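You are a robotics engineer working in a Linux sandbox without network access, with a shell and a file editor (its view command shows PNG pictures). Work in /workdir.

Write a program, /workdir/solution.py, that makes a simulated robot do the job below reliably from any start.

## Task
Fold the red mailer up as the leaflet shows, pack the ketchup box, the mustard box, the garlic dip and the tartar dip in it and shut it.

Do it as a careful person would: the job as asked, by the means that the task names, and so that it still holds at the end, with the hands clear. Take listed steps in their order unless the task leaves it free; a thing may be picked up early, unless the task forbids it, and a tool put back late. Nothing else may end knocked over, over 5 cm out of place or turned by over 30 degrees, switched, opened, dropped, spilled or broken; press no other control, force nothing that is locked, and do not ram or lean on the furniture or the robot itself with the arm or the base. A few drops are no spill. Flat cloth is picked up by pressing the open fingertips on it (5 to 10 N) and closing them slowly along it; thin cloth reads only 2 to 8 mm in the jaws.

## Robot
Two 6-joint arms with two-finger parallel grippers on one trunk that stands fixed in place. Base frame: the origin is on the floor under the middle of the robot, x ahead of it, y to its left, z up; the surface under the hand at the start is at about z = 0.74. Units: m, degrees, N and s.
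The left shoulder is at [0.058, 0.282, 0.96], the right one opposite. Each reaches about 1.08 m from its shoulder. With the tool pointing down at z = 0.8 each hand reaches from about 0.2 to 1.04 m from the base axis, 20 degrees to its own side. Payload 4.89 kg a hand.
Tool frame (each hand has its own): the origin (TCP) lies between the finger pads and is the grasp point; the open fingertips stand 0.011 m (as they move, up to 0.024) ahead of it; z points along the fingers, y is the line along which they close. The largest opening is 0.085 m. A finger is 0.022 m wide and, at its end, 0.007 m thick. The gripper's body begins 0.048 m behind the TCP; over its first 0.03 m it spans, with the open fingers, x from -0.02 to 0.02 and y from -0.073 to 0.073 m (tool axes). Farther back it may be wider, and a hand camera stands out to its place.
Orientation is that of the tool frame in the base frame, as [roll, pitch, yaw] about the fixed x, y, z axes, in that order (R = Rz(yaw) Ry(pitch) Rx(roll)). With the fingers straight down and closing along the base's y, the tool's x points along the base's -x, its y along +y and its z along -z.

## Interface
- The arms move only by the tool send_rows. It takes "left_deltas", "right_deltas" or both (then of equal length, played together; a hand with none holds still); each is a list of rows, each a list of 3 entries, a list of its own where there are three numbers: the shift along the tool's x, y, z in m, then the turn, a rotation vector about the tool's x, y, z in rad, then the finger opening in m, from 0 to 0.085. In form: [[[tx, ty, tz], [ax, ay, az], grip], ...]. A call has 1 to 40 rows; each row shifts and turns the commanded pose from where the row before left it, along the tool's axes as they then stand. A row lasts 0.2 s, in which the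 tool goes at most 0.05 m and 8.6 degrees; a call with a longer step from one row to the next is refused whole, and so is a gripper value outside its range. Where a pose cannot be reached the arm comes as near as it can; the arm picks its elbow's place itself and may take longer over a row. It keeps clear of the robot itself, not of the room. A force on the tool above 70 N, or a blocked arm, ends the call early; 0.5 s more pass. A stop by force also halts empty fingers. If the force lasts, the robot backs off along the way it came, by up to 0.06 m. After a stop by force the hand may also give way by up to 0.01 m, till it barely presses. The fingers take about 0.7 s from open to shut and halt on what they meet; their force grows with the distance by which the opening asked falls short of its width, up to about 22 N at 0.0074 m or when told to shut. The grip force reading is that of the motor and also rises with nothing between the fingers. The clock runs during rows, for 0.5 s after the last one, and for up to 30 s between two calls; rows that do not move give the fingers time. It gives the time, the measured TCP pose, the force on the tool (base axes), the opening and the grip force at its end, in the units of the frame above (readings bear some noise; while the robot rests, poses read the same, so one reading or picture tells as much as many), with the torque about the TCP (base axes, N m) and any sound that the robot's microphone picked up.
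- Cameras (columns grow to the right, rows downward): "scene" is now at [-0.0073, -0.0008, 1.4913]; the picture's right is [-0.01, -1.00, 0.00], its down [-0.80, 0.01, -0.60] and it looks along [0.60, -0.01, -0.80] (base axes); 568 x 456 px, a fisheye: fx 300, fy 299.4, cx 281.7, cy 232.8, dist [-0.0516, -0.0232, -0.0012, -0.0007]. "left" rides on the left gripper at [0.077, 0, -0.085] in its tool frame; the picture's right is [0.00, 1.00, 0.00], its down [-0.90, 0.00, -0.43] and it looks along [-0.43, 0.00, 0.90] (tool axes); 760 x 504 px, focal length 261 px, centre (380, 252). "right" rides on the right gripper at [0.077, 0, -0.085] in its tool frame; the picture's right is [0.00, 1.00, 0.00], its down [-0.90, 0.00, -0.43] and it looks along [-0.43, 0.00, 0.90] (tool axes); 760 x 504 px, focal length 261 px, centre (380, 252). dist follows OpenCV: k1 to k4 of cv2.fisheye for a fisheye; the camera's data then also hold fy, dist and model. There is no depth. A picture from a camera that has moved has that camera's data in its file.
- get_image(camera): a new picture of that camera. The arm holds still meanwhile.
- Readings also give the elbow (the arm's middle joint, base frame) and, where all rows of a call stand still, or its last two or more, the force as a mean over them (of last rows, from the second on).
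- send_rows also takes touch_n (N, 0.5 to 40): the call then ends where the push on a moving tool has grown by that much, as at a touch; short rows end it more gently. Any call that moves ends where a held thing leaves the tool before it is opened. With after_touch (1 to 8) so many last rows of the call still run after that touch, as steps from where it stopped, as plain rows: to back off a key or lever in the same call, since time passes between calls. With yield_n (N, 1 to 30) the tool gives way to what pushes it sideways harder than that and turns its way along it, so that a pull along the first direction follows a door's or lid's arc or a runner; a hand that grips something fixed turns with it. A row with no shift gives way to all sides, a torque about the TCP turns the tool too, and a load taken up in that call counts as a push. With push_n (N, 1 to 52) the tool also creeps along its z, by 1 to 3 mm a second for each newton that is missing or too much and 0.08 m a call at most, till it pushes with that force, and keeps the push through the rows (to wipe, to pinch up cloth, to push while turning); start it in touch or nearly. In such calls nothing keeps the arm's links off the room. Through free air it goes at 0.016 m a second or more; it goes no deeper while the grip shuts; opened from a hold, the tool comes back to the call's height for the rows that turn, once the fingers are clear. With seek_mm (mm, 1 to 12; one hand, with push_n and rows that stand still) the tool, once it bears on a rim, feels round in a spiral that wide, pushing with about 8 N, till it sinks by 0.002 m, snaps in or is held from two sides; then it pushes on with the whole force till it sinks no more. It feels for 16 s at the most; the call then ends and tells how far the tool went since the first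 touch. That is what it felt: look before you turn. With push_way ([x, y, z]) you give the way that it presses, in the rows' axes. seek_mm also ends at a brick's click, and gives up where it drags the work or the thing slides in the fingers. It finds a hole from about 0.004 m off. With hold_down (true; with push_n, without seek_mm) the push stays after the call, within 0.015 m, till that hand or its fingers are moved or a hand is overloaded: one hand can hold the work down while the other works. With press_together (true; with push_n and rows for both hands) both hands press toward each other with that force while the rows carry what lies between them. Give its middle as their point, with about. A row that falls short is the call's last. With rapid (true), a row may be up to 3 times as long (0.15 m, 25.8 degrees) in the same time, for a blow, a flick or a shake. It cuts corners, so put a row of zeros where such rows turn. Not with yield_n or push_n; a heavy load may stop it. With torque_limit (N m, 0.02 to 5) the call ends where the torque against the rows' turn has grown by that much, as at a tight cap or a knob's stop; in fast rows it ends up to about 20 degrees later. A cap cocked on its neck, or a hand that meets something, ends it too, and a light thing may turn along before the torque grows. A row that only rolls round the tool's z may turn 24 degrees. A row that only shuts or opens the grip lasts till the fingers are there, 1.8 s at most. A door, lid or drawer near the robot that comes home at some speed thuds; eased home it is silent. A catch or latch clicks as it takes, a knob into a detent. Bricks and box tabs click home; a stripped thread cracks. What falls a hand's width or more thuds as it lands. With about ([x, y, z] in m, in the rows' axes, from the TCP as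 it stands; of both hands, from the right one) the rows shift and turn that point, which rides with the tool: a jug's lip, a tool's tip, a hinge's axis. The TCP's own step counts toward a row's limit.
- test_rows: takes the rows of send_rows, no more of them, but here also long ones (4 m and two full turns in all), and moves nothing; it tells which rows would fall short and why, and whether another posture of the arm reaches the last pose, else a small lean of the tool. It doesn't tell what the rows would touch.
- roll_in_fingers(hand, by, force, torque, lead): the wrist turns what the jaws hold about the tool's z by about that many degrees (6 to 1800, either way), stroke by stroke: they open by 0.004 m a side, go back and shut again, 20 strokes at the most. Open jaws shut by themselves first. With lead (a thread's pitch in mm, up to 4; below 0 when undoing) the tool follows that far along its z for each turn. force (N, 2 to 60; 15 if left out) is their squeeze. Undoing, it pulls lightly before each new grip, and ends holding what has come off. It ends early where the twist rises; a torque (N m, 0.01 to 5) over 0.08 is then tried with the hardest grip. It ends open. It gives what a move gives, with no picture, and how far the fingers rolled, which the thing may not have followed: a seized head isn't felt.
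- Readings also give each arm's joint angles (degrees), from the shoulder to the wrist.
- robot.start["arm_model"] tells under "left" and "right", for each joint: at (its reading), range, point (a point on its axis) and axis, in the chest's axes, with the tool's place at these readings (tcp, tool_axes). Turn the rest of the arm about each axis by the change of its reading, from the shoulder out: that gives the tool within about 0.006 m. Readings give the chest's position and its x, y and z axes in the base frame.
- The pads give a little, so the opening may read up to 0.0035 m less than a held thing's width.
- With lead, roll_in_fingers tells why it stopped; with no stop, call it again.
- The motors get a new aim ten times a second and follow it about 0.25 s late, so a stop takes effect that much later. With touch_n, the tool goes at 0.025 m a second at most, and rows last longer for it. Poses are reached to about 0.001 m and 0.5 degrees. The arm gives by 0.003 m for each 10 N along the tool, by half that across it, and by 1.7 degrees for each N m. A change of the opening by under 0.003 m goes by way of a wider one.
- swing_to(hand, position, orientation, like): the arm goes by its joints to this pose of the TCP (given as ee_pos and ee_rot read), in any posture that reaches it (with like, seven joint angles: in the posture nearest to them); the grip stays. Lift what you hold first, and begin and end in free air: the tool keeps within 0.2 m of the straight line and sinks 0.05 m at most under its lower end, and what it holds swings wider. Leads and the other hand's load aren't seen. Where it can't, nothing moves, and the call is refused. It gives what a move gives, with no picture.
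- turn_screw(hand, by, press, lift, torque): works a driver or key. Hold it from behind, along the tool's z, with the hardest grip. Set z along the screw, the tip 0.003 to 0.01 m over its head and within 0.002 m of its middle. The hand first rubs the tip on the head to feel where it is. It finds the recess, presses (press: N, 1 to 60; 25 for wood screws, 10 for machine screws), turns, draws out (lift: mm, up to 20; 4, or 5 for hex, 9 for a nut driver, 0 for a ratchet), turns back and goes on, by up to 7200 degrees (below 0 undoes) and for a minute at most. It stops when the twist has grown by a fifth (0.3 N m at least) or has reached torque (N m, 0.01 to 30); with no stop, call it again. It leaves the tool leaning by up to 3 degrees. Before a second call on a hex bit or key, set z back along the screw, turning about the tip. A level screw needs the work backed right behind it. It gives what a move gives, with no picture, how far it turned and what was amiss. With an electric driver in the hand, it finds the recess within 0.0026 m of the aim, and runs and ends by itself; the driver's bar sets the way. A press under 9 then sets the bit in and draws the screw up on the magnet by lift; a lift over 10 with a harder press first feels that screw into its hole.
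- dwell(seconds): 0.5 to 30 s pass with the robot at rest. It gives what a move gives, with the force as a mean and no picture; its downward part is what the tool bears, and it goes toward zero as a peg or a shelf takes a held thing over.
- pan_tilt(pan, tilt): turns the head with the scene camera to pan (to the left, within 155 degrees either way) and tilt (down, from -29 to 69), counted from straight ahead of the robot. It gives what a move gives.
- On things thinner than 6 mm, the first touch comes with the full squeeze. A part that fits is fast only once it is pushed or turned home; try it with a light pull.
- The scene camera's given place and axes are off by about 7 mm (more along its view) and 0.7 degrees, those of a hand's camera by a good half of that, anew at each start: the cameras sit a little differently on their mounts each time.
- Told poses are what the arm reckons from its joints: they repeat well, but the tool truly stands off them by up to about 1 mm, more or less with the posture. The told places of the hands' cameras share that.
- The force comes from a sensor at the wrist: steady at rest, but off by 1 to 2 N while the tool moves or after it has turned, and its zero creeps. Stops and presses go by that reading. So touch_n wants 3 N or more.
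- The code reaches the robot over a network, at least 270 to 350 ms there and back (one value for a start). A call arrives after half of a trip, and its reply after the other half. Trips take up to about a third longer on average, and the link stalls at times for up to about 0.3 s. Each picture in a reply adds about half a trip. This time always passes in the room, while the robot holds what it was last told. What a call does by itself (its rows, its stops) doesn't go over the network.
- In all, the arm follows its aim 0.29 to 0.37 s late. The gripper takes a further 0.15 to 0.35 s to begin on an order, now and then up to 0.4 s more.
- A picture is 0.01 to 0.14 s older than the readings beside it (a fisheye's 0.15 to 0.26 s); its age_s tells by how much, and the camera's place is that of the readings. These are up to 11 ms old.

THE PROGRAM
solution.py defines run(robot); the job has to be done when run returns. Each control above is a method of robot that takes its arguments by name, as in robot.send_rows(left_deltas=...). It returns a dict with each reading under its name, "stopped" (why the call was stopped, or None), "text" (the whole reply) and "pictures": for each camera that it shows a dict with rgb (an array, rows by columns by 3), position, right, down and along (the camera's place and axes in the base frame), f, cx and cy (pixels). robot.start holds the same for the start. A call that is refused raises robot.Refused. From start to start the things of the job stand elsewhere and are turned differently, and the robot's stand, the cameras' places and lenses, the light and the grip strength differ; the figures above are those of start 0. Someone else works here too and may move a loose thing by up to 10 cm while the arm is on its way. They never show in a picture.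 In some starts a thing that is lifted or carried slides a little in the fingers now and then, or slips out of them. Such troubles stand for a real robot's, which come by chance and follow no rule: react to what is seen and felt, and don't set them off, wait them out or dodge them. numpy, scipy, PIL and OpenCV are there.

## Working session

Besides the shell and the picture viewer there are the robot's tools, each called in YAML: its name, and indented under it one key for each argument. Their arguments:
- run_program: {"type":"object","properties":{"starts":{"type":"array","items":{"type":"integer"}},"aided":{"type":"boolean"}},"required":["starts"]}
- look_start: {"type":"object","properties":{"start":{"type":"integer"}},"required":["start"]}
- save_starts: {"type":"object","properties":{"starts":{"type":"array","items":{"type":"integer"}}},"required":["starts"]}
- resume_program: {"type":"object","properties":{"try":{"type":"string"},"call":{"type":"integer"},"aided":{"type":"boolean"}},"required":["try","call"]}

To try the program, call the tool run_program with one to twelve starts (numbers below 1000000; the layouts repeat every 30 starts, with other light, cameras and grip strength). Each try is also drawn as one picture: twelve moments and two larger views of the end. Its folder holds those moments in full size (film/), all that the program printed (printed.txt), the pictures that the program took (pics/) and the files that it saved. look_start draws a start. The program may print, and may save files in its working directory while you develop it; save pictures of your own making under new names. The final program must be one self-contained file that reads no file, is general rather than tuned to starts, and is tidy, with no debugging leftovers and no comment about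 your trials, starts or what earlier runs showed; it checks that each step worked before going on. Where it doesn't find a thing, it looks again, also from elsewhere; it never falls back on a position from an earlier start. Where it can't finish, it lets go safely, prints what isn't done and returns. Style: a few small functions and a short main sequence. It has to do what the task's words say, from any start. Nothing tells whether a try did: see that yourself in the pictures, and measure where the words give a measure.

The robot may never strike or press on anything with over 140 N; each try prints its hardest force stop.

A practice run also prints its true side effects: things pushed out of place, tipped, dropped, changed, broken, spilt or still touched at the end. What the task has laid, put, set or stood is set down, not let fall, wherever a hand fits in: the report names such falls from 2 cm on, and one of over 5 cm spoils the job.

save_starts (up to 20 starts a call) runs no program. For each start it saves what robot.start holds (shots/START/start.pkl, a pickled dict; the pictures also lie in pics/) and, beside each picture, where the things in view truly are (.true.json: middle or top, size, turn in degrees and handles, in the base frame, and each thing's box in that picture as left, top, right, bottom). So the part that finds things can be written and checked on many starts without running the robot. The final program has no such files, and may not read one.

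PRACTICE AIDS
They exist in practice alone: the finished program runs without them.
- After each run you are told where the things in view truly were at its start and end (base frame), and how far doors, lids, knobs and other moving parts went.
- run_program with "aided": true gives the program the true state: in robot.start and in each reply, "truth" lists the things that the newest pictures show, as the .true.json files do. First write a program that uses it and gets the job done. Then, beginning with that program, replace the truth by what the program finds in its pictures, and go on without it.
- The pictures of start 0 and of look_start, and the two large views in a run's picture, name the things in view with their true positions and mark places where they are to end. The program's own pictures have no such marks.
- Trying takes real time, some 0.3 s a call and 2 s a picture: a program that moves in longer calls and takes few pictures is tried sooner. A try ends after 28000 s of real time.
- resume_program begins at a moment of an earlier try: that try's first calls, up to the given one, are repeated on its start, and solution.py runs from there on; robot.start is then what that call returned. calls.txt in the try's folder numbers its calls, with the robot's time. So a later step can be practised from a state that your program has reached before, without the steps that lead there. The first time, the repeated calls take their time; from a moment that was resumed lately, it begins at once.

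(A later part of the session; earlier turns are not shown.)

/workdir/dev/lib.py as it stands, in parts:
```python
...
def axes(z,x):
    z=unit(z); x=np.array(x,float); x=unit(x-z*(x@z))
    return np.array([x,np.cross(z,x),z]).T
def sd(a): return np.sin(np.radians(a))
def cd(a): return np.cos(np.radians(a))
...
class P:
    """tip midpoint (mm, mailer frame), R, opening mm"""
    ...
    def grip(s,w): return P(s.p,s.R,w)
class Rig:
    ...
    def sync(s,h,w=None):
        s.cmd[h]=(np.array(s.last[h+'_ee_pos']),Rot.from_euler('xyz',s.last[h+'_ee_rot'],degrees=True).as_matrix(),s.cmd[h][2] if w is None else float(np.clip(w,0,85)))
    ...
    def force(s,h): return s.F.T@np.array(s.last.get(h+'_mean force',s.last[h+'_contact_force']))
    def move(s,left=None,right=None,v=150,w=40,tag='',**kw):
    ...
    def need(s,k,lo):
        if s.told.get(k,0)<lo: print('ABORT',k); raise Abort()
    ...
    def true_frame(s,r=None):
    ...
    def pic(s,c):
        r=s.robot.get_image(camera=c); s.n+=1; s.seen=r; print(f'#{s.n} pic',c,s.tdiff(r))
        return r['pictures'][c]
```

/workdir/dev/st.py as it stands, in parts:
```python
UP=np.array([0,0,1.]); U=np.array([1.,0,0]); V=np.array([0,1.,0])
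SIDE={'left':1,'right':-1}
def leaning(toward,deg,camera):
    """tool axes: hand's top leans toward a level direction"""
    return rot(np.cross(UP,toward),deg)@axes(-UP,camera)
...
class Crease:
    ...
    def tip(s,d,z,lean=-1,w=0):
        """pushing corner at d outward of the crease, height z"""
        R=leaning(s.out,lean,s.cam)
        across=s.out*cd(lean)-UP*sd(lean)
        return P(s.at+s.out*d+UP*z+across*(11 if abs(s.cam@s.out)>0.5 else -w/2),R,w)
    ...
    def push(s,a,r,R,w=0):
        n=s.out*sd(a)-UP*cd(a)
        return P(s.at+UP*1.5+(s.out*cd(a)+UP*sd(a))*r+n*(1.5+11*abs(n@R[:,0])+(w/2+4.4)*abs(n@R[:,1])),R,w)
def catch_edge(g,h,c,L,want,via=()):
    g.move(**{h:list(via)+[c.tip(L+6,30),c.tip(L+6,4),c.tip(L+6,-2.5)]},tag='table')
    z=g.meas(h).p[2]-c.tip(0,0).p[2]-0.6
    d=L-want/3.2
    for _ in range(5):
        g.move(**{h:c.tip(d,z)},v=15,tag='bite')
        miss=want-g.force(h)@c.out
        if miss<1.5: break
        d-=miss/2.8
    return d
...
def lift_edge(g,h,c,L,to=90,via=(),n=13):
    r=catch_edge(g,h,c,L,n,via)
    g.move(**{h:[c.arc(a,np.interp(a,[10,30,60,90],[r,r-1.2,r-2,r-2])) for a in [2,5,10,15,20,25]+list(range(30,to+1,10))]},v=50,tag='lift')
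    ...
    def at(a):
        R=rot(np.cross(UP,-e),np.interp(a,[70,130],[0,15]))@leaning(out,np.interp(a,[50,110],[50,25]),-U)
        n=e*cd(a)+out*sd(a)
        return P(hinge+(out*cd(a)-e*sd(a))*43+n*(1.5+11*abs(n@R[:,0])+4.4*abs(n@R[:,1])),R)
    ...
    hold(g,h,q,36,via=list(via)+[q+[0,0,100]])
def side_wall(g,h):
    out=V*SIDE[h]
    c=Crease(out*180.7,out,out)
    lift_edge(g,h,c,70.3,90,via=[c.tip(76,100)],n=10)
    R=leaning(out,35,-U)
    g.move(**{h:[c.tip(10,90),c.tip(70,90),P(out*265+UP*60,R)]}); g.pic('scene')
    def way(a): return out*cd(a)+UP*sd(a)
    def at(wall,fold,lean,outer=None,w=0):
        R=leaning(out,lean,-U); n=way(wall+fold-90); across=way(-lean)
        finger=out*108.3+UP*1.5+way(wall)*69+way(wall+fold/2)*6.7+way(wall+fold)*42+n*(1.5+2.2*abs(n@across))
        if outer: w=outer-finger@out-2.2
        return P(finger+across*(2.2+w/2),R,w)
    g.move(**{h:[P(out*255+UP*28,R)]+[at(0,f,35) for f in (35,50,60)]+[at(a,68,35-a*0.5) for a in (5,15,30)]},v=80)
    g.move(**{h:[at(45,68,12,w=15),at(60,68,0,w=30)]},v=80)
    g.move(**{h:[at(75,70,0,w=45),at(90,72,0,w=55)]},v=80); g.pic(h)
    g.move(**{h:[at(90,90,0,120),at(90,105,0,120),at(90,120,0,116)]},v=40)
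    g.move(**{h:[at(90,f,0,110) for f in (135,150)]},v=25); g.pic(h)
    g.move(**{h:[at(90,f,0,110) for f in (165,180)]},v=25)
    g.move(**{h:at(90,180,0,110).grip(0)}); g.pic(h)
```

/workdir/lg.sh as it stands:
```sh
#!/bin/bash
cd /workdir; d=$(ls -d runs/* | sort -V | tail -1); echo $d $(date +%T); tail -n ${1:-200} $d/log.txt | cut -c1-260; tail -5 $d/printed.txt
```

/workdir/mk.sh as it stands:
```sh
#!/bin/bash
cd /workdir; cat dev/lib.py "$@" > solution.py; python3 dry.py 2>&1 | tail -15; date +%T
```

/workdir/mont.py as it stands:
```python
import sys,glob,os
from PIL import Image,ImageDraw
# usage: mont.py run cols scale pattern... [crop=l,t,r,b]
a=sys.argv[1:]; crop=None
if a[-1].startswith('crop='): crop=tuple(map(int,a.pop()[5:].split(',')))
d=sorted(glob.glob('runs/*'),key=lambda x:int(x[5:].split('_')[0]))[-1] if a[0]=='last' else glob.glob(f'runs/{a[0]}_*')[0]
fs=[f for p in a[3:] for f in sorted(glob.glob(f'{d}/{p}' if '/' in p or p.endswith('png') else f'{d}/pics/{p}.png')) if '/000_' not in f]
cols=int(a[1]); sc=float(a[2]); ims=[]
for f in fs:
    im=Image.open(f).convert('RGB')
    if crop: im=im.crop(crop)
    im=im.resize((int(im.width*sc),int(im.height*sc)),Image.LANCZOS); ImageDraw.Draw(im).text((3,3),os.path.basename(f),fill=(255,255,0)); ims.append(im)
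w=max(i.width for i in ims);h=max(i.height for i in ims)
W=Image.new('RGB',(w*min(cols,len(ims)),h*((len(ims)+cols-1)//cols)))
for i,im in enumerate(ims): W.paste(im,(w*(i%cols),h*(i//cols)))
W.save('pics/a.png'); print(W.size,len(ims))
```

resume_program:
  try: "runs/025_start9"
  call: 62
  aided: true

```text
start 9: the program ran to its end; ended at 223 s after 37 calls; force stops 0; side effects: sampler is still touched; sampler left front ear is still touched; picture: runs/027_start9/film.png
truly, at the start (base frame, m): red mailer middle [0.483, 0.184, 0.741], turned -85.0 degrees; ketchup box middle [0.513, -0.283, 0.758], turned 139.0 degrees; red mailer inside top [0.487, 0.184, 0.743], turned -85.0 degrees; mustard box middle [0.576, -0.226, 0.758], turned 139.0 degrees; garlic dip middle [0.613, -0.373, 0.758], turned 49.0 degrees; tartar dip middle [0.668, -0.31, 0.758], turned 49.0 degrees; red mailer back wall middle [0.584, 0.192, 0.741], turned to -0.0 degrees (shut 90.0, open 0.0); red mailer right back ear middle [0.594, 0.058, 0.741], turned to 0.0 degrees (shut 90.0, open 0.0); red mailer right outer wall middle [0.495, 0.041, 0.741], turned to 0.0 degrees (shut 90.0, open 0.0); red mailer right wall top middle [0.498, 0.003, 0.741], turned to 0.0 degrees (shut 90.0, open 0.0); red mailer lid middle [0.683, 0.201, 0.741], turned to 0.0 degrees (shut 90.0, open 0.0); red mailer right lid wing middle [0.694, 0.078, 0.741], turned to 0.0 degrees (shut 90.0, open 0.0); red mailer right inner wall middle [0.501, -0.034, 0.741], turned to 0.0 degrees (shut 90.0, open 0.0); red mailer front wall middle [0.383, 0.175, 0.741], turned to 0.0 degrees (shut 90.0, open 0.0); red mailer right front ear middle [0.395, 0.041, 0.741], turned to -0.0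 degrees (shut 90.0, open 0.0); red mailer left back ear middle [0.571, 0.327, 0.741], turned to 0.0 degrees (shut 90.0, open 0.0)
truly, at the end (base frame, m): red mailer middle [0.486, 0.185, 0.741], turned -84.0 degrees; ketchup box middle [0.513, -0.283, 0.758], turned 139.0 degrees; red mailer inside top [0.49, 0.185, 0.743], turned -84.0 degrees; mustard box middle [0.576, -0.226, 0.758], turned 139.0 degrees; red mailer left front ear middle [0.434, 0.285, 0.779], turned to 90.3 degrees (shut 90.0, open 0.0); red mailer left back ear middle [0.525, 0.298, 0.783], turned to 83.6 degrees (shut 90.0, open 0.0); red mailer left outer wall middle [0.472, 0.327, 0.742], turned to 0.0 degrees (shut 90.0, open 0.0); red mailer right front ear middle [0.455, 0.073, 0.779], turned to 83.3 degrees (shut 90.0, open 0.0); red mailer right back ear middle [0.547, 0.082, 0.783], turned to 83.7 degrees (shut 90.0, open 0.0); red mailer front wall middle [0.415, 0.178, 0.775], turned to 81.2 degrees (shut 90.0, open 0.0); red mailer left wall top middle [0.468, 0.365, 0.742], turned to -0.0 degrees (shut 90.0, open 0.0); red mailer back wall middle [0.564, 0.193, 0.774], turned to 69.1 degrees (shut 90.0, open 0.0); red mailer right outer wall middle [0.5, 0.043, 0.742], turned to 0.0 degrees (shut 90.0, open 0.0); red mailer left inner wall middle [0.464, 0.402, 0.742], turned to -0.0 degrees (shut 90.0, open 0.0); red mailer right wall top middle [0.504, 0.005, 0.742], turned to -0.0 degrees (shut 90.0, open 0.0); red mailer left lid wing middle [0.608, 0.321, 0.855], turned to 0.2 degrees (shut 90.0, open 0.0)
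truly, parts that move: red mailer back wall turns from 90 (shut) to 0 (open) degrees: -0 at the start, -0 to 81 on the way, 69.1 at the end; red mailer right back ear turns from 90 (shut) to 0 (open) degrees: 0 at the start, -31.2 to 162.4 on the way, 83.7 at the end; red mailer right outer wall turns from 90 (shut) to 0 (open) degrees: 0 at the start, 0 to 0 on the way, 0 at the end; red mailer right wall top turns from 90 (shut) to 0 (open) degrees: 0 at the start, 0 to 0 on the way, -0 at the end; red mailer lid turns from 90 (shut) to 0 (open) degrees: 0 at the start, -20.9 to 0 on the way, -20.9 at the end; red mailer right lid wing turns from 90 (shut) to 0 (open) degrees: 0 at the start, 0 to 0.3 on the way, 0.3 at the end; red mailer right inner wall turns from 90 (shut) to 0 (open) degrees: 0 at the start, 0 to 0 on the way, -0 at the end; red mailer front wall turns from 90 (shut) to 0 (open) degrees: 0 at the start, 0 to 88.1 on the way, 81.2 at the end
```

```bash
cd /workdir; ./lg.sh; python3 mont.py last 3 0.7 '*'
```

```text
runs/027_start9 22:51:09
#1 pic scene BW=81 FW=88 L=-21 LFE=-37 M=(486,185,741,-84,0) RBE=-31 RFE=-37
#2 138s  |r [-123.4,-60.8,106.9] e[0.8,-0.6,0.2] w0.0 F[0.4,-0.0,0.2] (l[0,0,35]) 
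#3 144s  |r [-22.8,-110.3,15.3] e[0.7,-0.1,0.3] w0.0 F[-0.3,-2.5,-0.8] (l[1,-2,36]) RFE=94
#4 146s  |r [-42.9,-66.6,15.2] e[0.5,0.1,0.2] w0.0 F[0.3,-1.6,-1.1] (l[1,0,36]) FW=83 RFE=162
#5 149s  |r [-26.7,-153.5,85.5] e[0.2,0.0,0.5] w0.0 F[-0.5,-1.0,-1.0] (l[0,0,36]) FW=82 RFE=83
#6 154s  |r [24.1,-109.8,15.9] e[0.6,0.4,0.9] w0.0 F[0.1,-2.0,-0.8] (l[1,2,35]) RBE=94
#7 156s  |r [43.9,-66.7,16.4] e[0.5,-0.0,1.4] w0.0 F[-1.1,-1.2,0.2] (l[1,0,36]) RBE=162
#8 158s  |r [27.9,-153.2,86.4] e[1.0,0.3,1.4] w0.0 F[-0.3,-1.0,-0.5] (l[3,0,35]) RBE=84
#9 pic scene 
#10 162s  |l [-1.9,208.0,102.0] e[-1.9,-2.0,2.0] w0.0 F[0.6,0.6,0.5] M=(485,184,742,-84,0)
#11 167s hold |r [1.2,-49.8,4.1] e[1.2,0.2,11.2] w0.0 F[-7.9,-5.0,23.8] M=(485,184,741,-84,0)
#12 171s  |l [-26.1,109.5,17.1] e[-2.6,-0.7,2.1] w0.0 F[0.9,1.5,0.0] (r[-7,-4,23]) FW=86 LFE=93 M=(485,185,741,-84,0)
#13 173s  |l [-46.0,66.6,17.0] e[-2.5,-0.1,2.0] w0.0 F[1.0,1.2,0.8] (r[-8,-5,24]) FW=81 LFE=163
#14 176s  |l [-29.6,152.0,87.7] e[-2.6,-1.5,2.7] w0.0 F[1.0,0.6,1.1] (r[-8,-5,24]) LFE=85
#15 181s  |l [21.1,109.1,17.1] e[-2.4,-1.0,2.1] w0.0 F[0.8,1.0,0.8] (r[-7,-4,24]) 
#16 184s  |l [41.4,66.3,16.1] e[-2.1,-0.3,1.1] w0.0 F[-0.2,-0.1,1.4] (r[-7,-5,24]) BW=69
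#17 186s  |l [25.3,151.7,87.8] e[-1.7,-1.8,2.8] w0.0 F[0.4,-0.1,0.8] (r[-7,-5,24]) 
#18 pic scene LBE=84
#19 191s table |l [-1.9,268.0,1.4] e[-1.9,-0.0,3.7] w0.0 F[4.4,-0.9,1.6] (r[-7,-4,25]) M=(486,185,741,-84,0)
#20 193s bite |l [-1.3,258.5,4.5] e[-1.3,-0.3,3.7] w0.0 F[4.4,-0.7,1.2] (r[-7,-4,24]) 
#21 194s bite |l [-1.7,255.1,4.4] e[-1.7,0.1,3.6] w0.0 F[4.2,-0.7,1.1] (r[-7,-4,25]) 
#22 196s bite |l [-1.9,251.8,4.6] e[-1.9,0.6,3.8] w0.0 F[4.4,-1.1,1.0] (r[-6,-4,24]) 
#23 197s bite |l [-1.8,247.3,4.4] e[-1.8,0.0,3.6] w0.0 F[4.2,-0.7,1.2] (r[-6,-4,24]) 
#24 198s bite |l [-1.6,243.3,4.1] e[-1.6,-0.1,3.3] w0.0 F[4.4,-1.3,1.3] (r[-6,-4,24]) 
#25 202s lift |l [-2.0,192.8,50.2] e[-2.0,-0.4,2.8] w0.0 F[4.1,-0.7,1.1] (r[-6,-4,23]) 
#26 206s  |l [-1.6,264.2,63.2] e[-1.6,-0.8,3.2] w0.0 F[0.0,0.3,0.5] (r[-6,-4,24]) 
#27 pic scene 
#28 210s  |l [-1.3,170.2,86.0] e[-1.3,-0.4,2.7] w0.0 F[-0.2,0.5,1.4] (r[-5,-4,23]) 
#29 212s  |l [-1.5,135.1,105.3] e[-1.5,-1.1,2.3] w30.4 F[0.3,0.6,1.1] (r[-6,-4,23]) 
#30 214s  |l [-1.9,93.9,92.6] e[-1.9,-0.9,1.6] w54.8 F[0.8,-0.1,1.0] (r[-6,-4,24]) 
#31 pic left 
#32 217s  |l [-1.7,90.6,56.5] e[-1.7,-0.9,1.4] w48.8 F[0.3,0.3,0.8] (r[-6,-4,24]) 
#33 218s  |l [-1.9,95.0,39.1] e[-1.9,-0.1,1.5] w29.9 F[0.3,0.4,0.0] (r[-6,-4,24]) LFE=87
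#34 pic left LFE=86
#35 221s  |l [-1.9,104.6,30.8] e[-1.9,-0.4,2.3] w9.7 F[1.4,0.3,0.4] (r[-5,-4,23]) LFE=87
#36 222s  |l [-2.3,104.5,30.3] e[-2.3,-0.6,1.8] w2.9 F[-0.8,0.8,0.3] (r[-5,-4,23]) LFE=90
#37 pic left 
(1596, 1056) 7
```

```bash
cd /workdir
python3 - <<'E'
s=open('dev/st.py').read()
s=s.replace("""    g.move(**{h:list(via)+[c.tip(L+6,30),c.tip(L+6,4),c.tip(L+6,-2.5)]},tag='table')
""","""    g.move(**{h:list(via)+[c.tip(L+6,30),c.tip(L+6,6)]}); g.sync(h); f0=g.force(h)
    g.move(**{h:c.tip(L+6,-2.5)},v=30,tag='table')
""").replace("miss=want-g.force(h)@c.out","miss=want-(g.force(h)-f0)@c.out")
s=s.replace("P(out*265+UP*60,R)]}); g.pic('scene')","P(out*265+UP*60,R)]}); g.pic(h); g.need(h[0].upper()+'IW',8)")
open('dev/st.py','w').write(s)
E
cat > dev/e3.py <<'E'
def main(g):
    g.pic('scene'); g.true_frame(g.seen)
    g.move(right=g.at('right')+[0,0,-4])
    side_wall(g,'left')
E
./mk.sh dev/st.py dev/e3.py
```

```text
dry 9 ok: calls 22 time 37
22:51:24
```

resume_program:
  try: "runs/027_start9"
  call: 79
  aided: true

```text
start 9: the program ran to its end; ended at 221 s after 18 calls; force stops 0; side effects: sampler is still touched; sampler left front ear is still touched; picture: runs/028_start9/film.png
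truly, at the start (base frame, m): red mailer middle [0.483, 0.184, 0.741], turned -85.0 degrees; ketchup box middle [0.513, -0.283, 0.758], turned 139.0 degrees; red mailer inside top [0.487, 0.184, 0.743], turned -85.0 degrees; mustard box middle [0.576, -0.226, 0.758], turned 139.0 degrees; garlic dip middle [0.613, -0.373, 0.758], turned 49.0 degrees; tartar dip middle [0.668, -0.31, 0.758], turned 49.0 degrees; red mailer back wall middle [0.584, 0.192, 0.741], turned to -0.0 degrees (shut 90.0, open 0.0); red mailer right back ear middle [0.594, 0.058, 0.741], turned to 0.0 degrees (shut 90.0, open 0.0); red mailer right outer wall middle [0.495, 0.041, 0.741], turned to 0.0 degrees (shut 90.0, open 0.0); red mailer right wall top middle [0.498, 0.003, 0.741], turned to 0.0 degrees (shut 90.0, open 0.0); red mailer lid middle [0.683, 0.201, 0.741], turned to 0.0 degrees (shut 90.0, open 0.0); red mailer right lid wing middle [0.694, 0.078, 0.741], turned to 0.0 degrees (shut 90.0, open 0.0); red mailer right inner wall middle [0.501, -0.034, 0.741], turned to 0.0 degrees (shut 90.0, open 0.0); red mailer front wall middle [0.383, 0.175, 0.741], turned to 0.0 degrees (shut 90.0, open 0.0); red mailer right front ear middle [0.395, 0.041, 0.741], turned to -0.0 degrees (shut 90.0, open 0.0); red mailer left back ear middle [0.571, 0.327, 0.741], turned to 0.0 degrees (shut 90.0, open 0.0)
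truly, at the end (base frame, m): red mailer middle [0.486, 0.185, 0.741], turned -84.0 degrees; ketchup box middle [0.513, -0.283, 0.758], turned 139.0 degrees; red mailer inside top [0.49, 0.185, 0.743], turned -84.0 degrees; mustard box middle [0.576, -0.226, 0.758], turned 139.0 degrees; red mailer left front ear middle [0.434, 0.285, 0.779], turned to 89.7 degrees (shut 90.0, open 0.0); red mailer left back ear middle [0.525, 0.298, 0.783], turned to 83.6 degrees (shut 90.0, open 0.0); red mailer left outer wall middle [0.472, 0.327, 0.742], turned to 0.3 degrees (shut 90.0, open 0.0); red mailer right front ear middle [0.455, 0.073, 0.779], turned to 83.3 degrees (shut 90.0, open 0.0); red mailer right back ear middle [0.547, 0.082, 0.783], turned to 83.7 degrees (shut 90.0, open 0.0); red mailer front wall middle [0.415, 0.178, 0.775], turned to 81.8 degrees (shut 90.0, open 0.0); red mailer left wall top middle [0.468, 0.365, 0.742], turned to -0.6 degrees (shut 90.0, open 0.0); red mailer back wall middle [0.564, 0.193, 0.774], turned to 69.1 degrees (shut 90.0, open 0.0); red mailer right outer wall middle [0.5, 0.043, 0.742], turned to 0.0 degrees (shut 90.0, open 0.0); red mailer left inner wall middle [0.465, 0.394, 0.764], turned to 41.8 degrees (shut 90.0, open 0.0); red mailer right wall top middle [0.504, 0.005, 0.742], turned to -0.0 degrees (shut 90.0, open 0.0); red mailer left lid wing middle [0.608, 0.321, 0.855], turned to 0.2 degrees (shut 90.0, open 0.0)
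truly, parts that move: red mailer back wall turns from 90 (shut) to 0 (open) degrees: -0 at the start, -0 to 81 on the way, 69.1 at the end; red mailer right back ear turns from 90 (shut) to 0 (open) degrees: 0 at the start, -31.2 to 162.4 on the way, 83.7 at the end; red mailer right outer wall turns from 90 (shut) to 0 (open) degrees: 0 at the start, 0 to 0 on the way, 0 at the end; red mailer right wall top turns from 90 (shut) to 0 (open) degrees: 0 at the start, 0 to 0 on the way, -0 at the end; red mailer lid turns from 90 (shut) to 0 (open) degrees: 0 at the start, -20.9 to 0 on the way, -20.9 at the end; red mailer right lid wing turns from 90 (shut) to 0 (open) degrees: 0 at the start, 0 to 0.3 on the way, 0.3 at the end; red mailer right inner wall turns from 90 (shut) to 0 (open) degrees: 0 at the start, 0 to 0 on the way, -0 at the end; red mailer front wall turns from 90 (shut) to 0 (open) degrees: 0 at the start, 0 to 88.1 on the way, 81.8 at the end
```

```bash
cd /workdir; ./lg.sh; python3 mont.py last 2 0.8 '*left'
```

```text
runs/028_start9 22:55:17
#1 pic scene BW=69 FW=81 LBE=84 LFE=85 M=(485,185,741,-84,0) RBE=84 RFE=83
#2 188s  |r [2.8,-49.6,3.9] e[0.0,0.0,11.9] w0.0 F[-7.5,-5.8,32.1] M=(486,185,741,-84,0)
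#3 192s  |l [-0.2,268.7,6.3] e[-0.2,0.7,0.1] w0.0 F[4.6,-0.8,1.3] (r[-8,-6,33]) L=-21
#4 194s table |l [0.4,267.9,0.2] e[0.4,-0.1,2.5] w0.0 F[3.3,-1.0,8.0] (r[-7,-5,32]) 
#5 195s bite |l [0.5,261.7,0.4] e[0.5,2.8,0.8] w0.0 F[3.2,8.9,2.5] (r[-7,-6,32]) 
#6 200s lift |l [0.8,193.9,69.2] e[0.8,0.7,2.3] w0.0 F[3.0,0.2,8.4] (r[-7,-6,31]) LIW=85 LWT=6
#7 204s  |l [0.7,265.6,60.6] e[0.7,0.6,0.6] w0.0 F[0.4,0.5,0.1] (r[-7,-6,31]) LIW=41 LOW=1 LWT=0
#8 pic left 
#9 208s  |l [-0.1,171.4,83.7] e[-0.1,0.7,0.4] w0.0 F[1.2,0.5,-0.1] (r[-6,-5,31]) LIW=79 LOW=16 LWT=9
#10 210s  |l [0.6,136.2,103.4] e[0.6,-0.0,0.4] w30.4 F[0.3,0.1,1.5] (r[-7,-5,32]) LIW=42 LOW=0 LWT=-1
#11 212s  |l [0.1,94.8,91.1] e[0.1,0.0,0.1] w54.8 F[0.3,0.2,1.0] (r[-7,-5,32]) 
#12 pic left 
#13 214s  |l [-0.6,92.2,55.3] e[-0.6,0.6,0.2] w48.8 F[-0.2,0.8,0.3] (r[-7,-6,32]) 
#14 216s  |l [-0.5,95.6,37.1] e[-0.5,0.5,-0.4] w29.9 F[0.4,-0.0,0.8] (r[-7,-5,32]) LFE=86
#15 pic left 
#16 218s  |l [0.2,105.3,28.4] e[0.2,0.2,-0.1] w9.9 F[0.5,0.1,-0.1] (r[-7,-5,32]) FW=82
#17 220s  |l [-0.2,105.1,28.8] e[-0.2,0.1,0.3] w2.9 F[2.1,0.2,2.1] (r[-7,-6,32]) LFE=90
#18 pic left 
(1216, 806) 4
```

```bash
cd /workdir
python3 - <<'E'
s=open('dev/st.py').read()
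a=s.index('def side_wall')
s=s[:a]+'''def side_lift(g,h):
    out=V*SIDE[h]
    c=Crease(out*184,out,out)
    lift_edge(g,h,c,67,90,via=[c.tip(76,100)],n=10)
    g.move(**{h:[c.tip(10,90),c.tip(70,90)]})
def side_raise(g,h):
    out=V*SIDE[h]; R=axes(-UP,-U)
    def way(a): return out*cd(a)+UP*sd(a)
    g.move(**{h:[P(out*212+UP*90,R,70),P(out*212+UP*28,R,70),P(out*190+UP*42,R,60),P(out*184+UP*48,R,20),P(out*184+UP*48,R,0)]})
    g.move(**{h:[P(out*108.3+UP*48+way(a)*75.7,R) for a in (0,10,20,30,40,50)]},v=70)
    g.move(**{h:[P(out*108.3+UP*48+way(a)*75.7,R) for a in (60,70,80,90)]},v=70); g.pic(h)
    g.move(**{h:[P(out*112+UP*124,R,40),P(out*160+UP*135,R,65),P(out*200+UP*150,R,65)]}); g.pic(h)
def side_roll(g,h):
    out=V*SIDE[h]
    def fork(v,z,lean,w): return P(out*v+UP*z-(out*cd(lean)-UP*sd(lean))*w/2,leaning(out,lean,-U),w)
    g.move(**{h:[fork(270,100,45,65),fork(265,35,45,65),fork(200,38,45,65),fork(160,46,45,65)]})
    g.move(**{h:[fork(130,52,45,65),fork(111.5,55,45,65)]},v=60); g.pic(h)
    g.move(**{h:[fork(111,55,20,55)]},v=40,w=20); g.pic(h)
    g.move(**{h:[fork(110,50,0,50)]},v=40,w=20); g.pic(h)
    g.move(**{h:[fork(110,38,0,40),fork(110,32,0,30)]},v=20); g.pic(h)
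    g.move(**{h:[fork(110,28,0,20),fork(110,28,0,10)]},v=20)
    g.move(**{h:g.at(h).grip(0)}); g.pic(h)
'''
open('dev/st.py','w').write(s)
E
cat > dev/e3.py <<'E'
def main(g):
    g.pic('scene'); g.true_frame(g.seen)
    g.move(left=g.at('left')+[0,0,30])
    side_raise(g,'left'); side_roll(g,'left')
E
./mk.sh dev/st.py dev/e3.py
```

```text
dry 9 ok: calls 20 time 30
22:55:48
```

resume_program:
  try: "runs/028_start9"
  call: 86
  aided: true

```text
start 9: the program ran to its end; ended at 231 s after 16 calls; force stops 0; side effects: sampler is still touched; sampler left side is still touched; sampler left inner is still touched; picture: runs/029_start9/film.png
truly, at the start (base frame, m): red mailer middle [0.483, 0.184, 0.741], turned -85.0 degrees; ketchup box middle [0.513, -0.283, 0.758], turned 139.0 degrees; red mailer inside top [0.487, 0.184, 0.743], turned -85.0 degrees; mustard box middle [0.576, -0.226, 0.758], turned 139.0 degrees; garlic dip middle [0.613, -0.373, 0.758], turned 49.0 degrees; tartar dip middle [0.668, -0.31, 0.758], turned 49.0 degrees; red mailer back wall middle [0.584, 0.192, 0.741], turned to -0.0 degrees (shut 90.0, open 0.0); red mailer right back ear middle [0.594, 0.058, 0.741], turned to 0.0 degrees (shut 90.0, open 0.0); red mailer right outer wall middle [0.495, 0.041, 0.741], turned to 0.0 degrees (shut 90.0, open 0.0); red mailer right wall top middle [0.498, 0.003, 0.741], turned to 0.0 degrees (shut 90.0, open 0.0); red mailer lid middle [0.683, 0.201, 0.741], turned to 0.0 degrees (shut 90.0, open 0.0); red mailer right lid wing middle [0.694, 0.078, 0.741], turned to 0.0 degrees (shut 90.0, open 0.0); red mailer right inner wall middle [0.501, -0.034, 0.741], turned to 0.0 degrees (shut 90.0, open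 0.0); red mailer front wall middle [0.383, 0.175, 0.741], turned to 0.0 degrees (shut 90.0, open 0.0); red mailer right front ear middle [0.395, 0.041, 0.741], turned to -0.0 degrees (shut 90.0, open 0.0); red mailer left back ear middle [0.571, 0.327, 0.741], turned to 0.0 degrees (shut 90.0, open 0.0)
truly, at the end (base frame, m): red mailer middle [0.488, 0.186, 0.741], turned -85.0 degrees; ketchup box middle [0.513, -0.283, 0.758], turned 139.0 degrees; red mailer inside top [0.492, 0.186, 0.743], turned -85.0 degrees; mustard box middle [0.576, -0.226, 0.758], turned 139.0 degrees; red mailer left inner wall middle [0.481, 0.259, 0.806], turned to 101.1 degrees (shut 90.0, open 0.0); red mailer left wall top middle [0.478, 0.292, 0.814], turned to 6.5 degrees (shut 90.0, open 0.0); red mailer left outer wall middle [0.478, 0.293, 0.776], turned to 90.9 degrees (shut 90.0, open 0.0); red mailer left front ear middle [0.436, 0.284, 0.779], turned to 94.1 degrees (shut 90.0, open 0.0); red mailer left back ear middle [0.527, 0.294, 0.783], turned to 91.5 degrees (shut 90.0, open 0.0); red mailer right front ear middle [0.455, 0.074, 0.779], turned to 83.0 degrees (shut 90.0, open 0.0); red mailer right back ear middle [0.547, 0.082, 0.783], turned to 83.4 degrees (shut 90.0, open 0.0); red mailer front wall middle [0.416, 0.179, 0.775], turned to 80.8 degrees (shut 90.0, open 0.0); red mailer back wall middle [0.566, 0.193, 0.774], turned to 70.2 degrees (shut 90.0, open 0.0); red mailer right outer wall middle [0.501, 0.043, 0.742], turned to 0.7 degrees (shut 90.0, open 0.0); red mailer right wall top middle [0.504, 0.006, 0.742], turned to -0.2 degrees (shut 90.0, open 0.0); red mailer left lid wing middle [0.609, 0.32, 0.856], turned to 0.2 degrees (shut 90.0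, open 0.0)
truly, parts that move: red mailer back wall turns from 90 (shut) to 0 (open) degrees: -0 at the start, -0 to 70.2 on the way, 70.2 at the end; red mailer right back ear turns from 90 (shut) to 0 (open) degrees: 0 at the start, 0 to 83.7 on the way, 83.4 at the end; red mailer right outer wall turns from 90 (shut) to 0 (open) degrees: 0 at the start, 0 to 1.2 on the way, 0.7 at the end; red mailer right wall top turns from 90 (shut) to 0 (open) degrees: 0 at the start, -0.2 to 0 on the way, -0.2 at the end; red mailer lid turns from 90 (shut) to 0 (open) degrees: 0 at the start, -20.9 to 0 on the way, -20.9 at the end; red mailer right lid wing turns from 90 (shut) to 0 (open) degrees: 0 at the start, 0 to 0 on the way, 0 at the end; red mailer right inner wall turns from 90 (shut) to 0 (open) degrees: 0 at the start, 0 to 0 on the way, -0 at the end; red mailer front wall turns from 90 (shut) to 0 (open) degrees: 0 at the start, 0 to 81 on the way, 80.8 at the end
```

```bash
cd /workdir; ./lg.sh; python3 mont.py last 4 0.9 '*left' crop=170,100,590,504
```

```text
runs/029_start9 22:58:33
#1 pic scene BW=69 FW=81 L=-21 LFE=85 LIW=41 LOW=1 M=(486,185,741,-84,0) RBE=84 RFE=83
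#2 206s  |l [-0.4,265.3,89.6] e[-0.9,-0.3,-0.9] w0.0 F[0.3,0.1,0.5] (r[-7,-6,31]) 
#3 210s  |l [-0.3,183.9,47.2] e[-0.3,-0.1,-0.8] w2.9 F[1.6,0.4,1.4] (r[-7,-6,32]) LBE=84 LIW=79 LOW=2 LWT=8
#4 212s  |l [-0.9,155.7,102.9] e[-0.9,-1.3,-3.1] w2.9 F[2.1,-2.4,-5.2] (r[-7,-5,31]) LIW=36 LOW=52 LWT=2 M=(486,185,742,-84,0)
#5 214s  |l [-0.4,108.3,122.1] e[-0.4,-0.0,-1.6] w2.9 F[-0.1,1.8,-6.7] (r[-7,-5,33]) LBE=89 LFE=89 LIW=4 LOW=89 LWT=-3 M=(486,185,743,-84,1) ROW=1
#6 pic left 
#7 217s  |l [-0.5,199.3,149.6] e[-0.5,-0.7,-0.4] w64.9 F[0.1,0.2,0.8] (r[-7,-5,31]) LBE=84 LFE=85 LIW=29 LOW=43 LWT=1 M=(486,185,741,-84,0)
#8 pic left 
#9 221s  |l [-0.2,137.0,67.9] e[-0.2,-0.0,-1.1] w64.9 F[0.8,1.4,1.0] (r[-6,-5,31]) LBE=87 LFE=88 LIW=32 LOW=83 LWT=2
#10 223s  |l [-0.4,87.9,76.9] e[-0.4,-0.6,-1.1] w65.1 F[0.8,0.0,1.9] (r[-6,-4,31]) LBE=92 LFE=92 LIW=55 LOW=91 LWT=7
#11 pic left 
#12 226s  |l [-0.7,84.9,64.1] e[-0.7,-0.2,-0.4] w54.8 F[0.3,2.1,2.6] (r[-6,-4,31]) LFE=90 LIW=84 LOW=90 LWT=11
#13 pic left 
#14 228s  |l [0.0,81.6,61.1] e[0.0,-3.4,11.1] w58.3 F[-4.8,-6.1,27.1] (r[-5,-3,30]) LBE=90 LIW=100 LWT=6
#15 pic left 
#16 231s  |l [2.1,83.4,59.8] e[-0.0,0.2,3.3] w53.7 F[-4.5,9.4,27.9] stopped in row 5 (left hand): the held thing left the tool; the commanded pose is now the measured one BW=70 LBE=91 LFE=93 LIW=101 LOW=91 M=(488,186,741,-85,0) RBE=83
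(1512, 726) 5
```

View /workdir/pics/a.png

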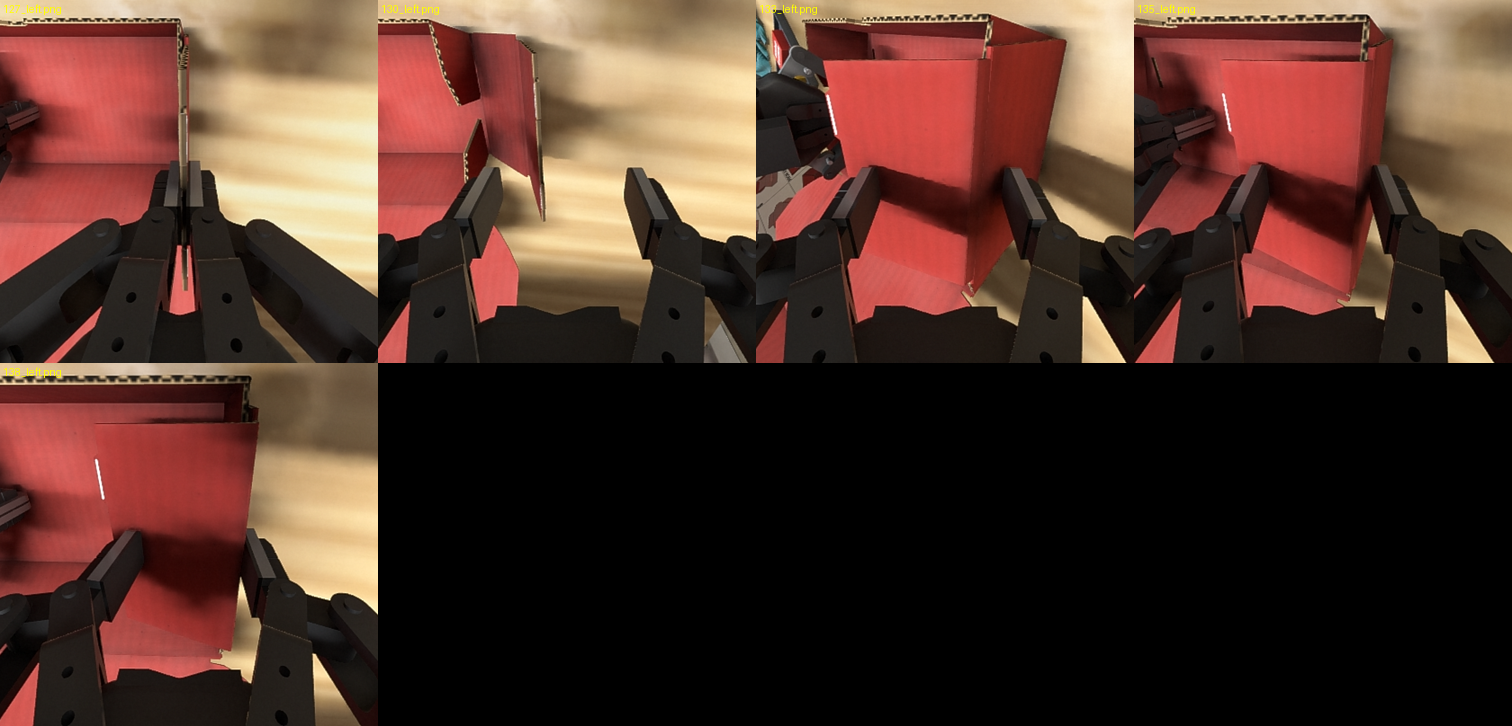

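```bash
cd /workdir
python3 - <<'E'
s=open('dev/st.py').read()
s+='''def hold_ears(g,h):
    out=V*SIDE[h]; R=axes(-UP,out)
    def at(z,w): return P(out*109+UP*z,R,w)
    g.move(**{h:[g.at(h)+[0,0,115],at(100,85),at(80,85)]}); g.sync(h)
    g.move(**{h:[at(75,85),at(74,75),at(70,55),at(65,40),at(61,32)]},v=8); g.pic(h)
    g.move(**{h:at(52,32)},v=20); g.pic(h)
'''
open('dev/st.py','w').write(s)
E
cat > dev/e3.py <<'E'
def main(g):
    g.pic('scene'); g.true_frame(g.seen)
    hold_ears(g,'right'); side_roll(g,'left')
E
./mk.sh dev/st.py dev/e3.py
```

```text
  call 2 {'arms': ((-0.02), 22)}
  call 3 {'arms': ((-0.019), 0)}
  call 5 {'arms': ((-0.018), 0)}
  call 7 {'arms': ((0.002), 0)}
dry 9 ok: calls 18 time 30
22:59:14
```

resume_program:
  try: "runs/029_start9"
  call: 93
  aided: true

```text
start 9: the program ran to its end; ended at 248 s after 18 calls; force stops 0; side effects: sampler right front ear is still touched; sampler right back ear is still touched; sampler left side is still touched; sampler left inner is still touched; picture: runs/030_start9/film.png
truly, at the start (base frame, m): red mailer middle [0.483, 0.184, 0.741], turned -85.0 degrees; ketchup box middle [0.513, -0.283, 0.758], turned 139.0 degrees; red mailer inside top [0.487, 0.184, 0.743], turned -85.0 degrees; mustard box middle [0.576, -0.226, 0.758], turned 139.0 degrees; garlic dip middle [0.613, -0.373, 0.758], turned 49.0 degrees; tartar dip middle [0.668, -0.31, 0.758], turned 49.0 degrees; red mailer back wall middle [0.584, 0.192, 0.741], turned to -0.0 degrees (shut 90.0, open 0.0); red mailer right back ear middle [0.594, 0.058, 0.741], turned to 0.0 degrees (shut 90.0, open 0.0); red mailer right outer wall middle [0.495, 0.041, 0.741], turned to 0.0 degrees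 (shut 90.0, open 0.0); red mailer right wall top middle [0.498, 0.003, 0.741], turned to 0.0 degrees (shut 90.0, open 0.0); red mailer lid middle [0.683, 0.201, 0.741], turned to 0.0 degrees (shut 90.0, open 0.0); red mailer right lid wing middle [0.694, 0.078, 0.741], turned to 0.0 degrees (shut 90.0, open 0.0); red mailer right inner wall middle [0.501, -0.034, 0.741], turned to 0.0 degrees (shut 90.0, open 0.0); red mailer front wall middle [0.383, 0.175, 0.741], turned to 0.0 degrees (shut 90.0, open 0.0); red mailer right front ear middle [0.395, 0.041, 0.741], turned to -0.0 degrees (shut 90.0, open 0.0); red mailer left back ear middle [0.571, 0.327, 0.741], turned to 0.0 degrees (shut 90.0, open 0.0)
truly, at the end (base frame, m): red mailer middle [0.486, 0.189, 0.741], turned -84.0 degrees; ketchup box middle [0.513, -0.283, 0.758], turned 139.0 degrees; red mailer inside top [0.49, 0.189, 0.743], turned -84.0 degrees; mustard box middle [0.576, -0.226, 0.758], turned 139.0 degrees; garlic dip middle [0.613, -0.373, 0.758], turned 49.0 degrees; tartar dip middle [0.668, -0.31, 0.758], turned 49.0 degrees; red mailer left inner wall middle [0.476, 0.287, 0.781], turned to 126.9 degrees (shut 90.0, open 0.0); red mailer left outer wall middle [0.475, 0.296, 0.776], turned to 90.5 degrees (shut 90.0, open 0.0); red mailer left wall top middle [0.476, 0.293, 0.813], turned to 46.1 degrees (shut 90.0, open 0.0); red mailer left front ear middle [0.44, 0.29, 0.774], turned to 90.2 degrees (shut 90.0, open 0.0); red mailer right back ear middle [0.533, 0.083, 0.774], turned to 80.1 degrees (shut 90.0, open 0.0); red mailer right front ear middle [0.461, 0.075, 0.774], turned to 79.6 degrees (shut 90.0, open 0.0); red mailer right outer wall middle [0.5, 0.046, 0.742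], turned to 0.3 degrees (shut 90.0, open 0.0); red mailer right lid wing middle [0.585, 0.075, 0.873], turned to 0.3 degrees (shut 90.0, open 0.0); red mailer right wall top middle [0.504, 0.009, 0.742], turned to -0.0 degrees (shut 90.0, open 0.0); red mailer front wall middle [0.421, 0.182, 0.776], turned to 91.3 degrees (shut 90.0, open 0.0)
truly, parts that move: red mailer back wall turns from 90 (shut) to 0 (open) degrees: -0 at the start, -0 to 91.5 on the way, 91.3 at the end; red mailer right back ear turns from 90 (shut) to 0 (open) degrees: 0 at the start, 0 to 84 on the way, 80.1 at the end; red mailer right outer wall turns from 90 (shut) to 0 (open) degrees: 0 at the start, 0 to 1.2 on the way, 0.3 at the end; red mailer right wall top turns from 90 (shut) to 0 (open) degrees: 0 at the start, 0 to 0 on the way, -0 at the end; red mailer lid turns from 90 (shut) to 0 (open) degrees: 0 at the start, -20.9 to 0 on the way, -20.9 at the end; red mailer right lid wing turns from 90 (shut) to 0 (open) degrees: 0 at the start, 0 to 0.3 on the way, 0.3 at the end; red mailer right inner wall turns from 90 (shut) to 0 (open) degrees: 0 at the start, 0 to 0 on the way, -0 at the end; red mailer front wall turns from 90 (shut) to 0 (open) degrees: 0 at the start, 0 to 91.4 on the way, 91.3 at the end
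```

```bash
cd /workdir; ./lg.sh; python3 mont.py last 4 0.8 '*right' '*left' crop=170,100,590,504
```

```text
runs/030_start9 23:01:55
#1 pic scene BW=69 FW=81 LBE=84 LFE=85 LIW=29 LOW=43 LWT=1 M=(486,185,741,-84,0) RBE=84 RFE=83 ROW=1
#2 221s  |r [-2.0,-110.2,76.5] e[-2.0,-1.2,-3.5] w84.7 F[-1.6,-1.1,1.5] 
#3 224s  |r [0.3,-108.7,62.7] e[0.3,0.3,1.7] w31.9 F[-2.2,-1.7,7.0] BW=83 FW=83 L=-21
#4 pic right 
#5 226s  |r [0.7,-108.9,54.1] e[0.7,0.1,2.1] w33.7 F[-2.1,-2.4,7.0] BW=91 FW=91
#6 pic right 
#7 231s  |l [0.6,137.4,68.8] e[0.6,0.4,-0.2] w64.9 F[0.5,1.0,1.0] (r[-2,-2,6]) LBE=89 LFE=89 LIW=33 LOW=82 LWT=2 M=(486,185,742,-84,0)
#8 233s  |l [0.0,88.9,77.9] e[0.0,0.4,-0.1] w65.1 F[-0.0,0.6,1.4] (r[-2,-1,6]) LBE=90 LFE=90 LIW=54 LOW=90 LWT=7 M=(486,185,741,-84,0)
#9 pic left 
#10 236s  |l [0.2,85.1,64.0] e[0.2,-0.1,-0.4] w55.2 F[0.2,0.6,2.5] (r[-3,-1,7]) LIW=85 LOW=89 LWT=11 RBE=83 ROW=0
#11 pic left 
#12 239s  |l [0.7,84.7,49.9] e[0.7,-0.3,-0.1] w50.4 F[0.4,0.5,2.4] (r[-3,-1,7]) BW=92 LIW=110 LOW=90 LWT=10 RBE=84
#13 pic left 
#14 243s  |l [-0.1,95.1,31.7] e[-0.1,0.1,-0.3] w30.8 F[1.1,-0.1,0.4] (r[-3,-2,8]) BW=91 LIW=140 LWT=9 M=(486,186,741,-84,0) RBE=83 RFE=82
#15 pic left 
#16 246s  |l [0.6,104.2,29.2] e[0.6,-0.8,1.2] w18.0 F[-1.4,-2.1,4.9] (r[-2,-1,9]) LIW=133 LWT=33 M=(486,189,741,-84,0) RBE=80 RFE=80
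#17 247s  |l [0.5,105.8,29.2] e[0.5,0.8,1.2] w14.3 F[-0.9,4.2,6.0] (r[-2,-1,10]) LIW=128 LWT=43
#18 pic left LWT=45
(1344, 646) 7
```

```bash
cd /workdir
python3 - <<'E'
s=open('dev/st.py').read()
s+='''def roll2(g,h):
    out=V*SIDE[h]
    def fork(v,z,lean,w): return P(out*v+UP*z-(out*cd(lean)-UP*sd(lean))*w/2,leaning(out,lean,-U),w)
    g.move(**{h:[fork(111,62,20,35),fork(111,68,20,20)]},v=20,w=20)
    for z,l in ((63,20),(60,10),(55,0),(45,0),(30,0)): g.move(**{h:[fork(110.5,z,l,20)]},v=20,w=20)
    g.move(**{h:[fork(110,28,0,10)]},v=20)
    g.move(**{h:g.at(h).grip(0)}); g.pic(h)
    g.move(**{h:g.at(h)+[0,0,-12]},v=20); g.pic(h)
    g.move(**{h:g.at(h).grip(50)},v=20); g.pic(h)
'''
open('dev/st.py','w').write(s)
E
cat > dev/e3.py <<'E'
def main(g):
    g.pic('scene'); g.true_frame(g.seen)
    roll2(g,'left')
E
./mk.sh dev/st.py dev/e3.py
```

```text
dry 9 ok: calls 15 time 29
23:02:38
```

resume_program:
  try: "runs/030_start9"
  call: 103
  aided: true

```text
start 9: the program ran to its end; ended at 239 s after 2 calls; force stops 0; side effects: sampler right front ear is still touched; sampler right back ear is still touched; sampler left side is still touched; sampler left inner is still touched; picture: runs/031_start9/film.png
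truly, at the start (base frame, m): red mailer middle [0.483, 0.184, 0.741], turned -85.0 degrees; ketchup box middle [0.513, -0.283, 0.758], turned 139.0 degrees; red mailer inside top [0.487, 0.184, 0.743], turned -85.0 degrees; mustard box middle [0.576, -0.226, 0.758], turned 139.0 degrees; garlic dip middle [0.613, -0.373, 0.758], turned 49.0 degrees; tartar dip middle [0.668, -0.31, 0.758], turned 49.0 degrees; red mailer back wall middle [0.584, 0.192, 0.741], turned to -0.0 degrees (shut 90.0, open 0.0); red mailer right back ear middle [0.594, 0.058, 0.741], turned to 0.0 degrees (shut 90.0, open 0.0); red mailer right outer wall middle [0.495, 0.041, 0.741], turned to 0.0 degrees (shut 90.0, open 0.0); red mailer right wall top middle [0.498, 0.003, 0.741], turned to 0.0 degrees (shut 90.0, open 0.0); red mailer lid middle [0.683, 0.201, 0.741], turned to 0.0 degrees (shut 90.0, open 0.0); red mailer right lid wing middle [0.694, 0.078, 0.741], turned to 0.0 degrees (shut 90.0, open 0.0); red mailer right inner wall middle [0.501, -0.034, 0.741], turned to 0.0 degrees (shut 90.0, open 0.0); red mailer front wall middle [0.383, 0.175, 0.741], turned to 0.0 degrees (shut 90.0, open 0.0); red mailer right front ear middle [0.395, 0.041, 0.741], turned to -0.0 degrees (shut 90.0, open 0.0); red mailer left back ear middle [0.571, 0.327, 0.741], turned to 0.0 degrees (shut 90.0, open 0.0)
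truly, at the end (base frame, m): red mailer middle [0.486, 0.184, 0.741], turned -84.0 degrees; ketchup box middle [0.513, -0.283, 0.758], turned 139.0 degrees; red mailer inside top [0.49, 0.184, 0.743], turned -84.0 degrees; mustard box middle [0.576, -0.226, 0.758], turned 139.0 degrees; garlic dip middle [0.613, -0.373, 0.758], turned 49.0 degrees; tartar dip middle [0.668, -0.31, 0.758], turned 49.0 degrees; red mailer left inner wall middle [0.479, 0.258, 0.809], turned to 96.8 degrees (shut 90.0, open 0.0); red mailer right back ear middle [0.533, 0.08, 0.775], turned to 84.0 degrees (shut 90.0, open 0.0); red mailer left outer wall middle [0.475, 0.292, 0.776], turned to 89.8 degrees (shut 90.0, open 0.0); red mailer right front ear middle [0.461, 0.073, 0.774], turned to 83.4 degrees (shut 90.0, open 0.0); red mailer left back ear middle [0.512, 0.292, 0.775], turned to 89.6 degrees (shut 90.0, open 0.0); red mailer left front ear middle [0.44, 0.285, 0.774], turned to 89.6 degrees (shut 90.0, open 0.0); red mailer right outer wall middle [0.5, 0.042, 0.742], turned to 0.5 degrees (shut 90.0, open 0.0); red mailer left lid wing middle [0.563, 0.315, 0.872], turned to 0.2 degrees (shut 90.0, open 0.0); red mailer right lid wing middle [0.587, 0.071, 0.872], turned to 0.3 degrees (shut 90.0, open 0.0); red mailer right wall top middle [0.504, 0.004, 0.742], turned to -0.0 degrees (shut 90.0, open 0.0)
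truly, parts that move: red mailer back wall turns from 90 (shut) to 0 (open) degrees: -0 at the start, -0 to 91.5 on the way, 91.5 at the end; red mailer right back ear turns from 90 (shut) to 0 (open) degrees: 0 at the start, 0 to 84 on the way, 84 at the end; red mailer right outer wall turns from 90 (shut) to 0 (open) degrees: 0 at the start, 0 to 0.7 on the way, 0.5 at the end; red mailer right wall top turns from 90 (shut) to 0 (open) degrees: 0 at the start, 0 to 0 on the way, -0 at the end; red mailer lid turns from 90 (shut) to 0 (open) degrees: 0 at the start, -20.9 to 0 on the way, -20.9 at the end; red mailer right lid wing turns from 90 (shut) to 0 (open) degrees: 0 at the start, 0 to 0.3 on the way, 0.3 at the end; red mailer right inner wall turns from 90 (shut) to 0 (open) degrees: 0 at the start, 0 to 0 on the way, -0 at the end; red mailer front wall turns from 90 (shut) to 0 (open) degrees: 0 at the start, 0 to 91.7 on the way, 91.7 at the end
```

```bash
cd /workdir; ./lg.sh; python3 mont.py last 4 0.9 '*left' '../030_start9/pics/*right.png' crop=170,100,590,504
```

```text
runs/031_start9 23:04:17
#1 pic scene LBE=90 LFE=90 LIW=85 LOW=89 M=(486,185,741,-84,0) RBE=83 RFE=83
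#2 239s  |l [0.3,99.2,71.0] e[0.0,-0.0,-0.0] w18.7 F[-0.1,0.9,4.2] (r[-2,-2,5]) stopped in row 7 (left hand): the held thing left the tool; the commanded pose is now the measured one LIW=97 LOW=90 M=(486,184,741,-84,0) RBE=84
(756, 363) 2
```

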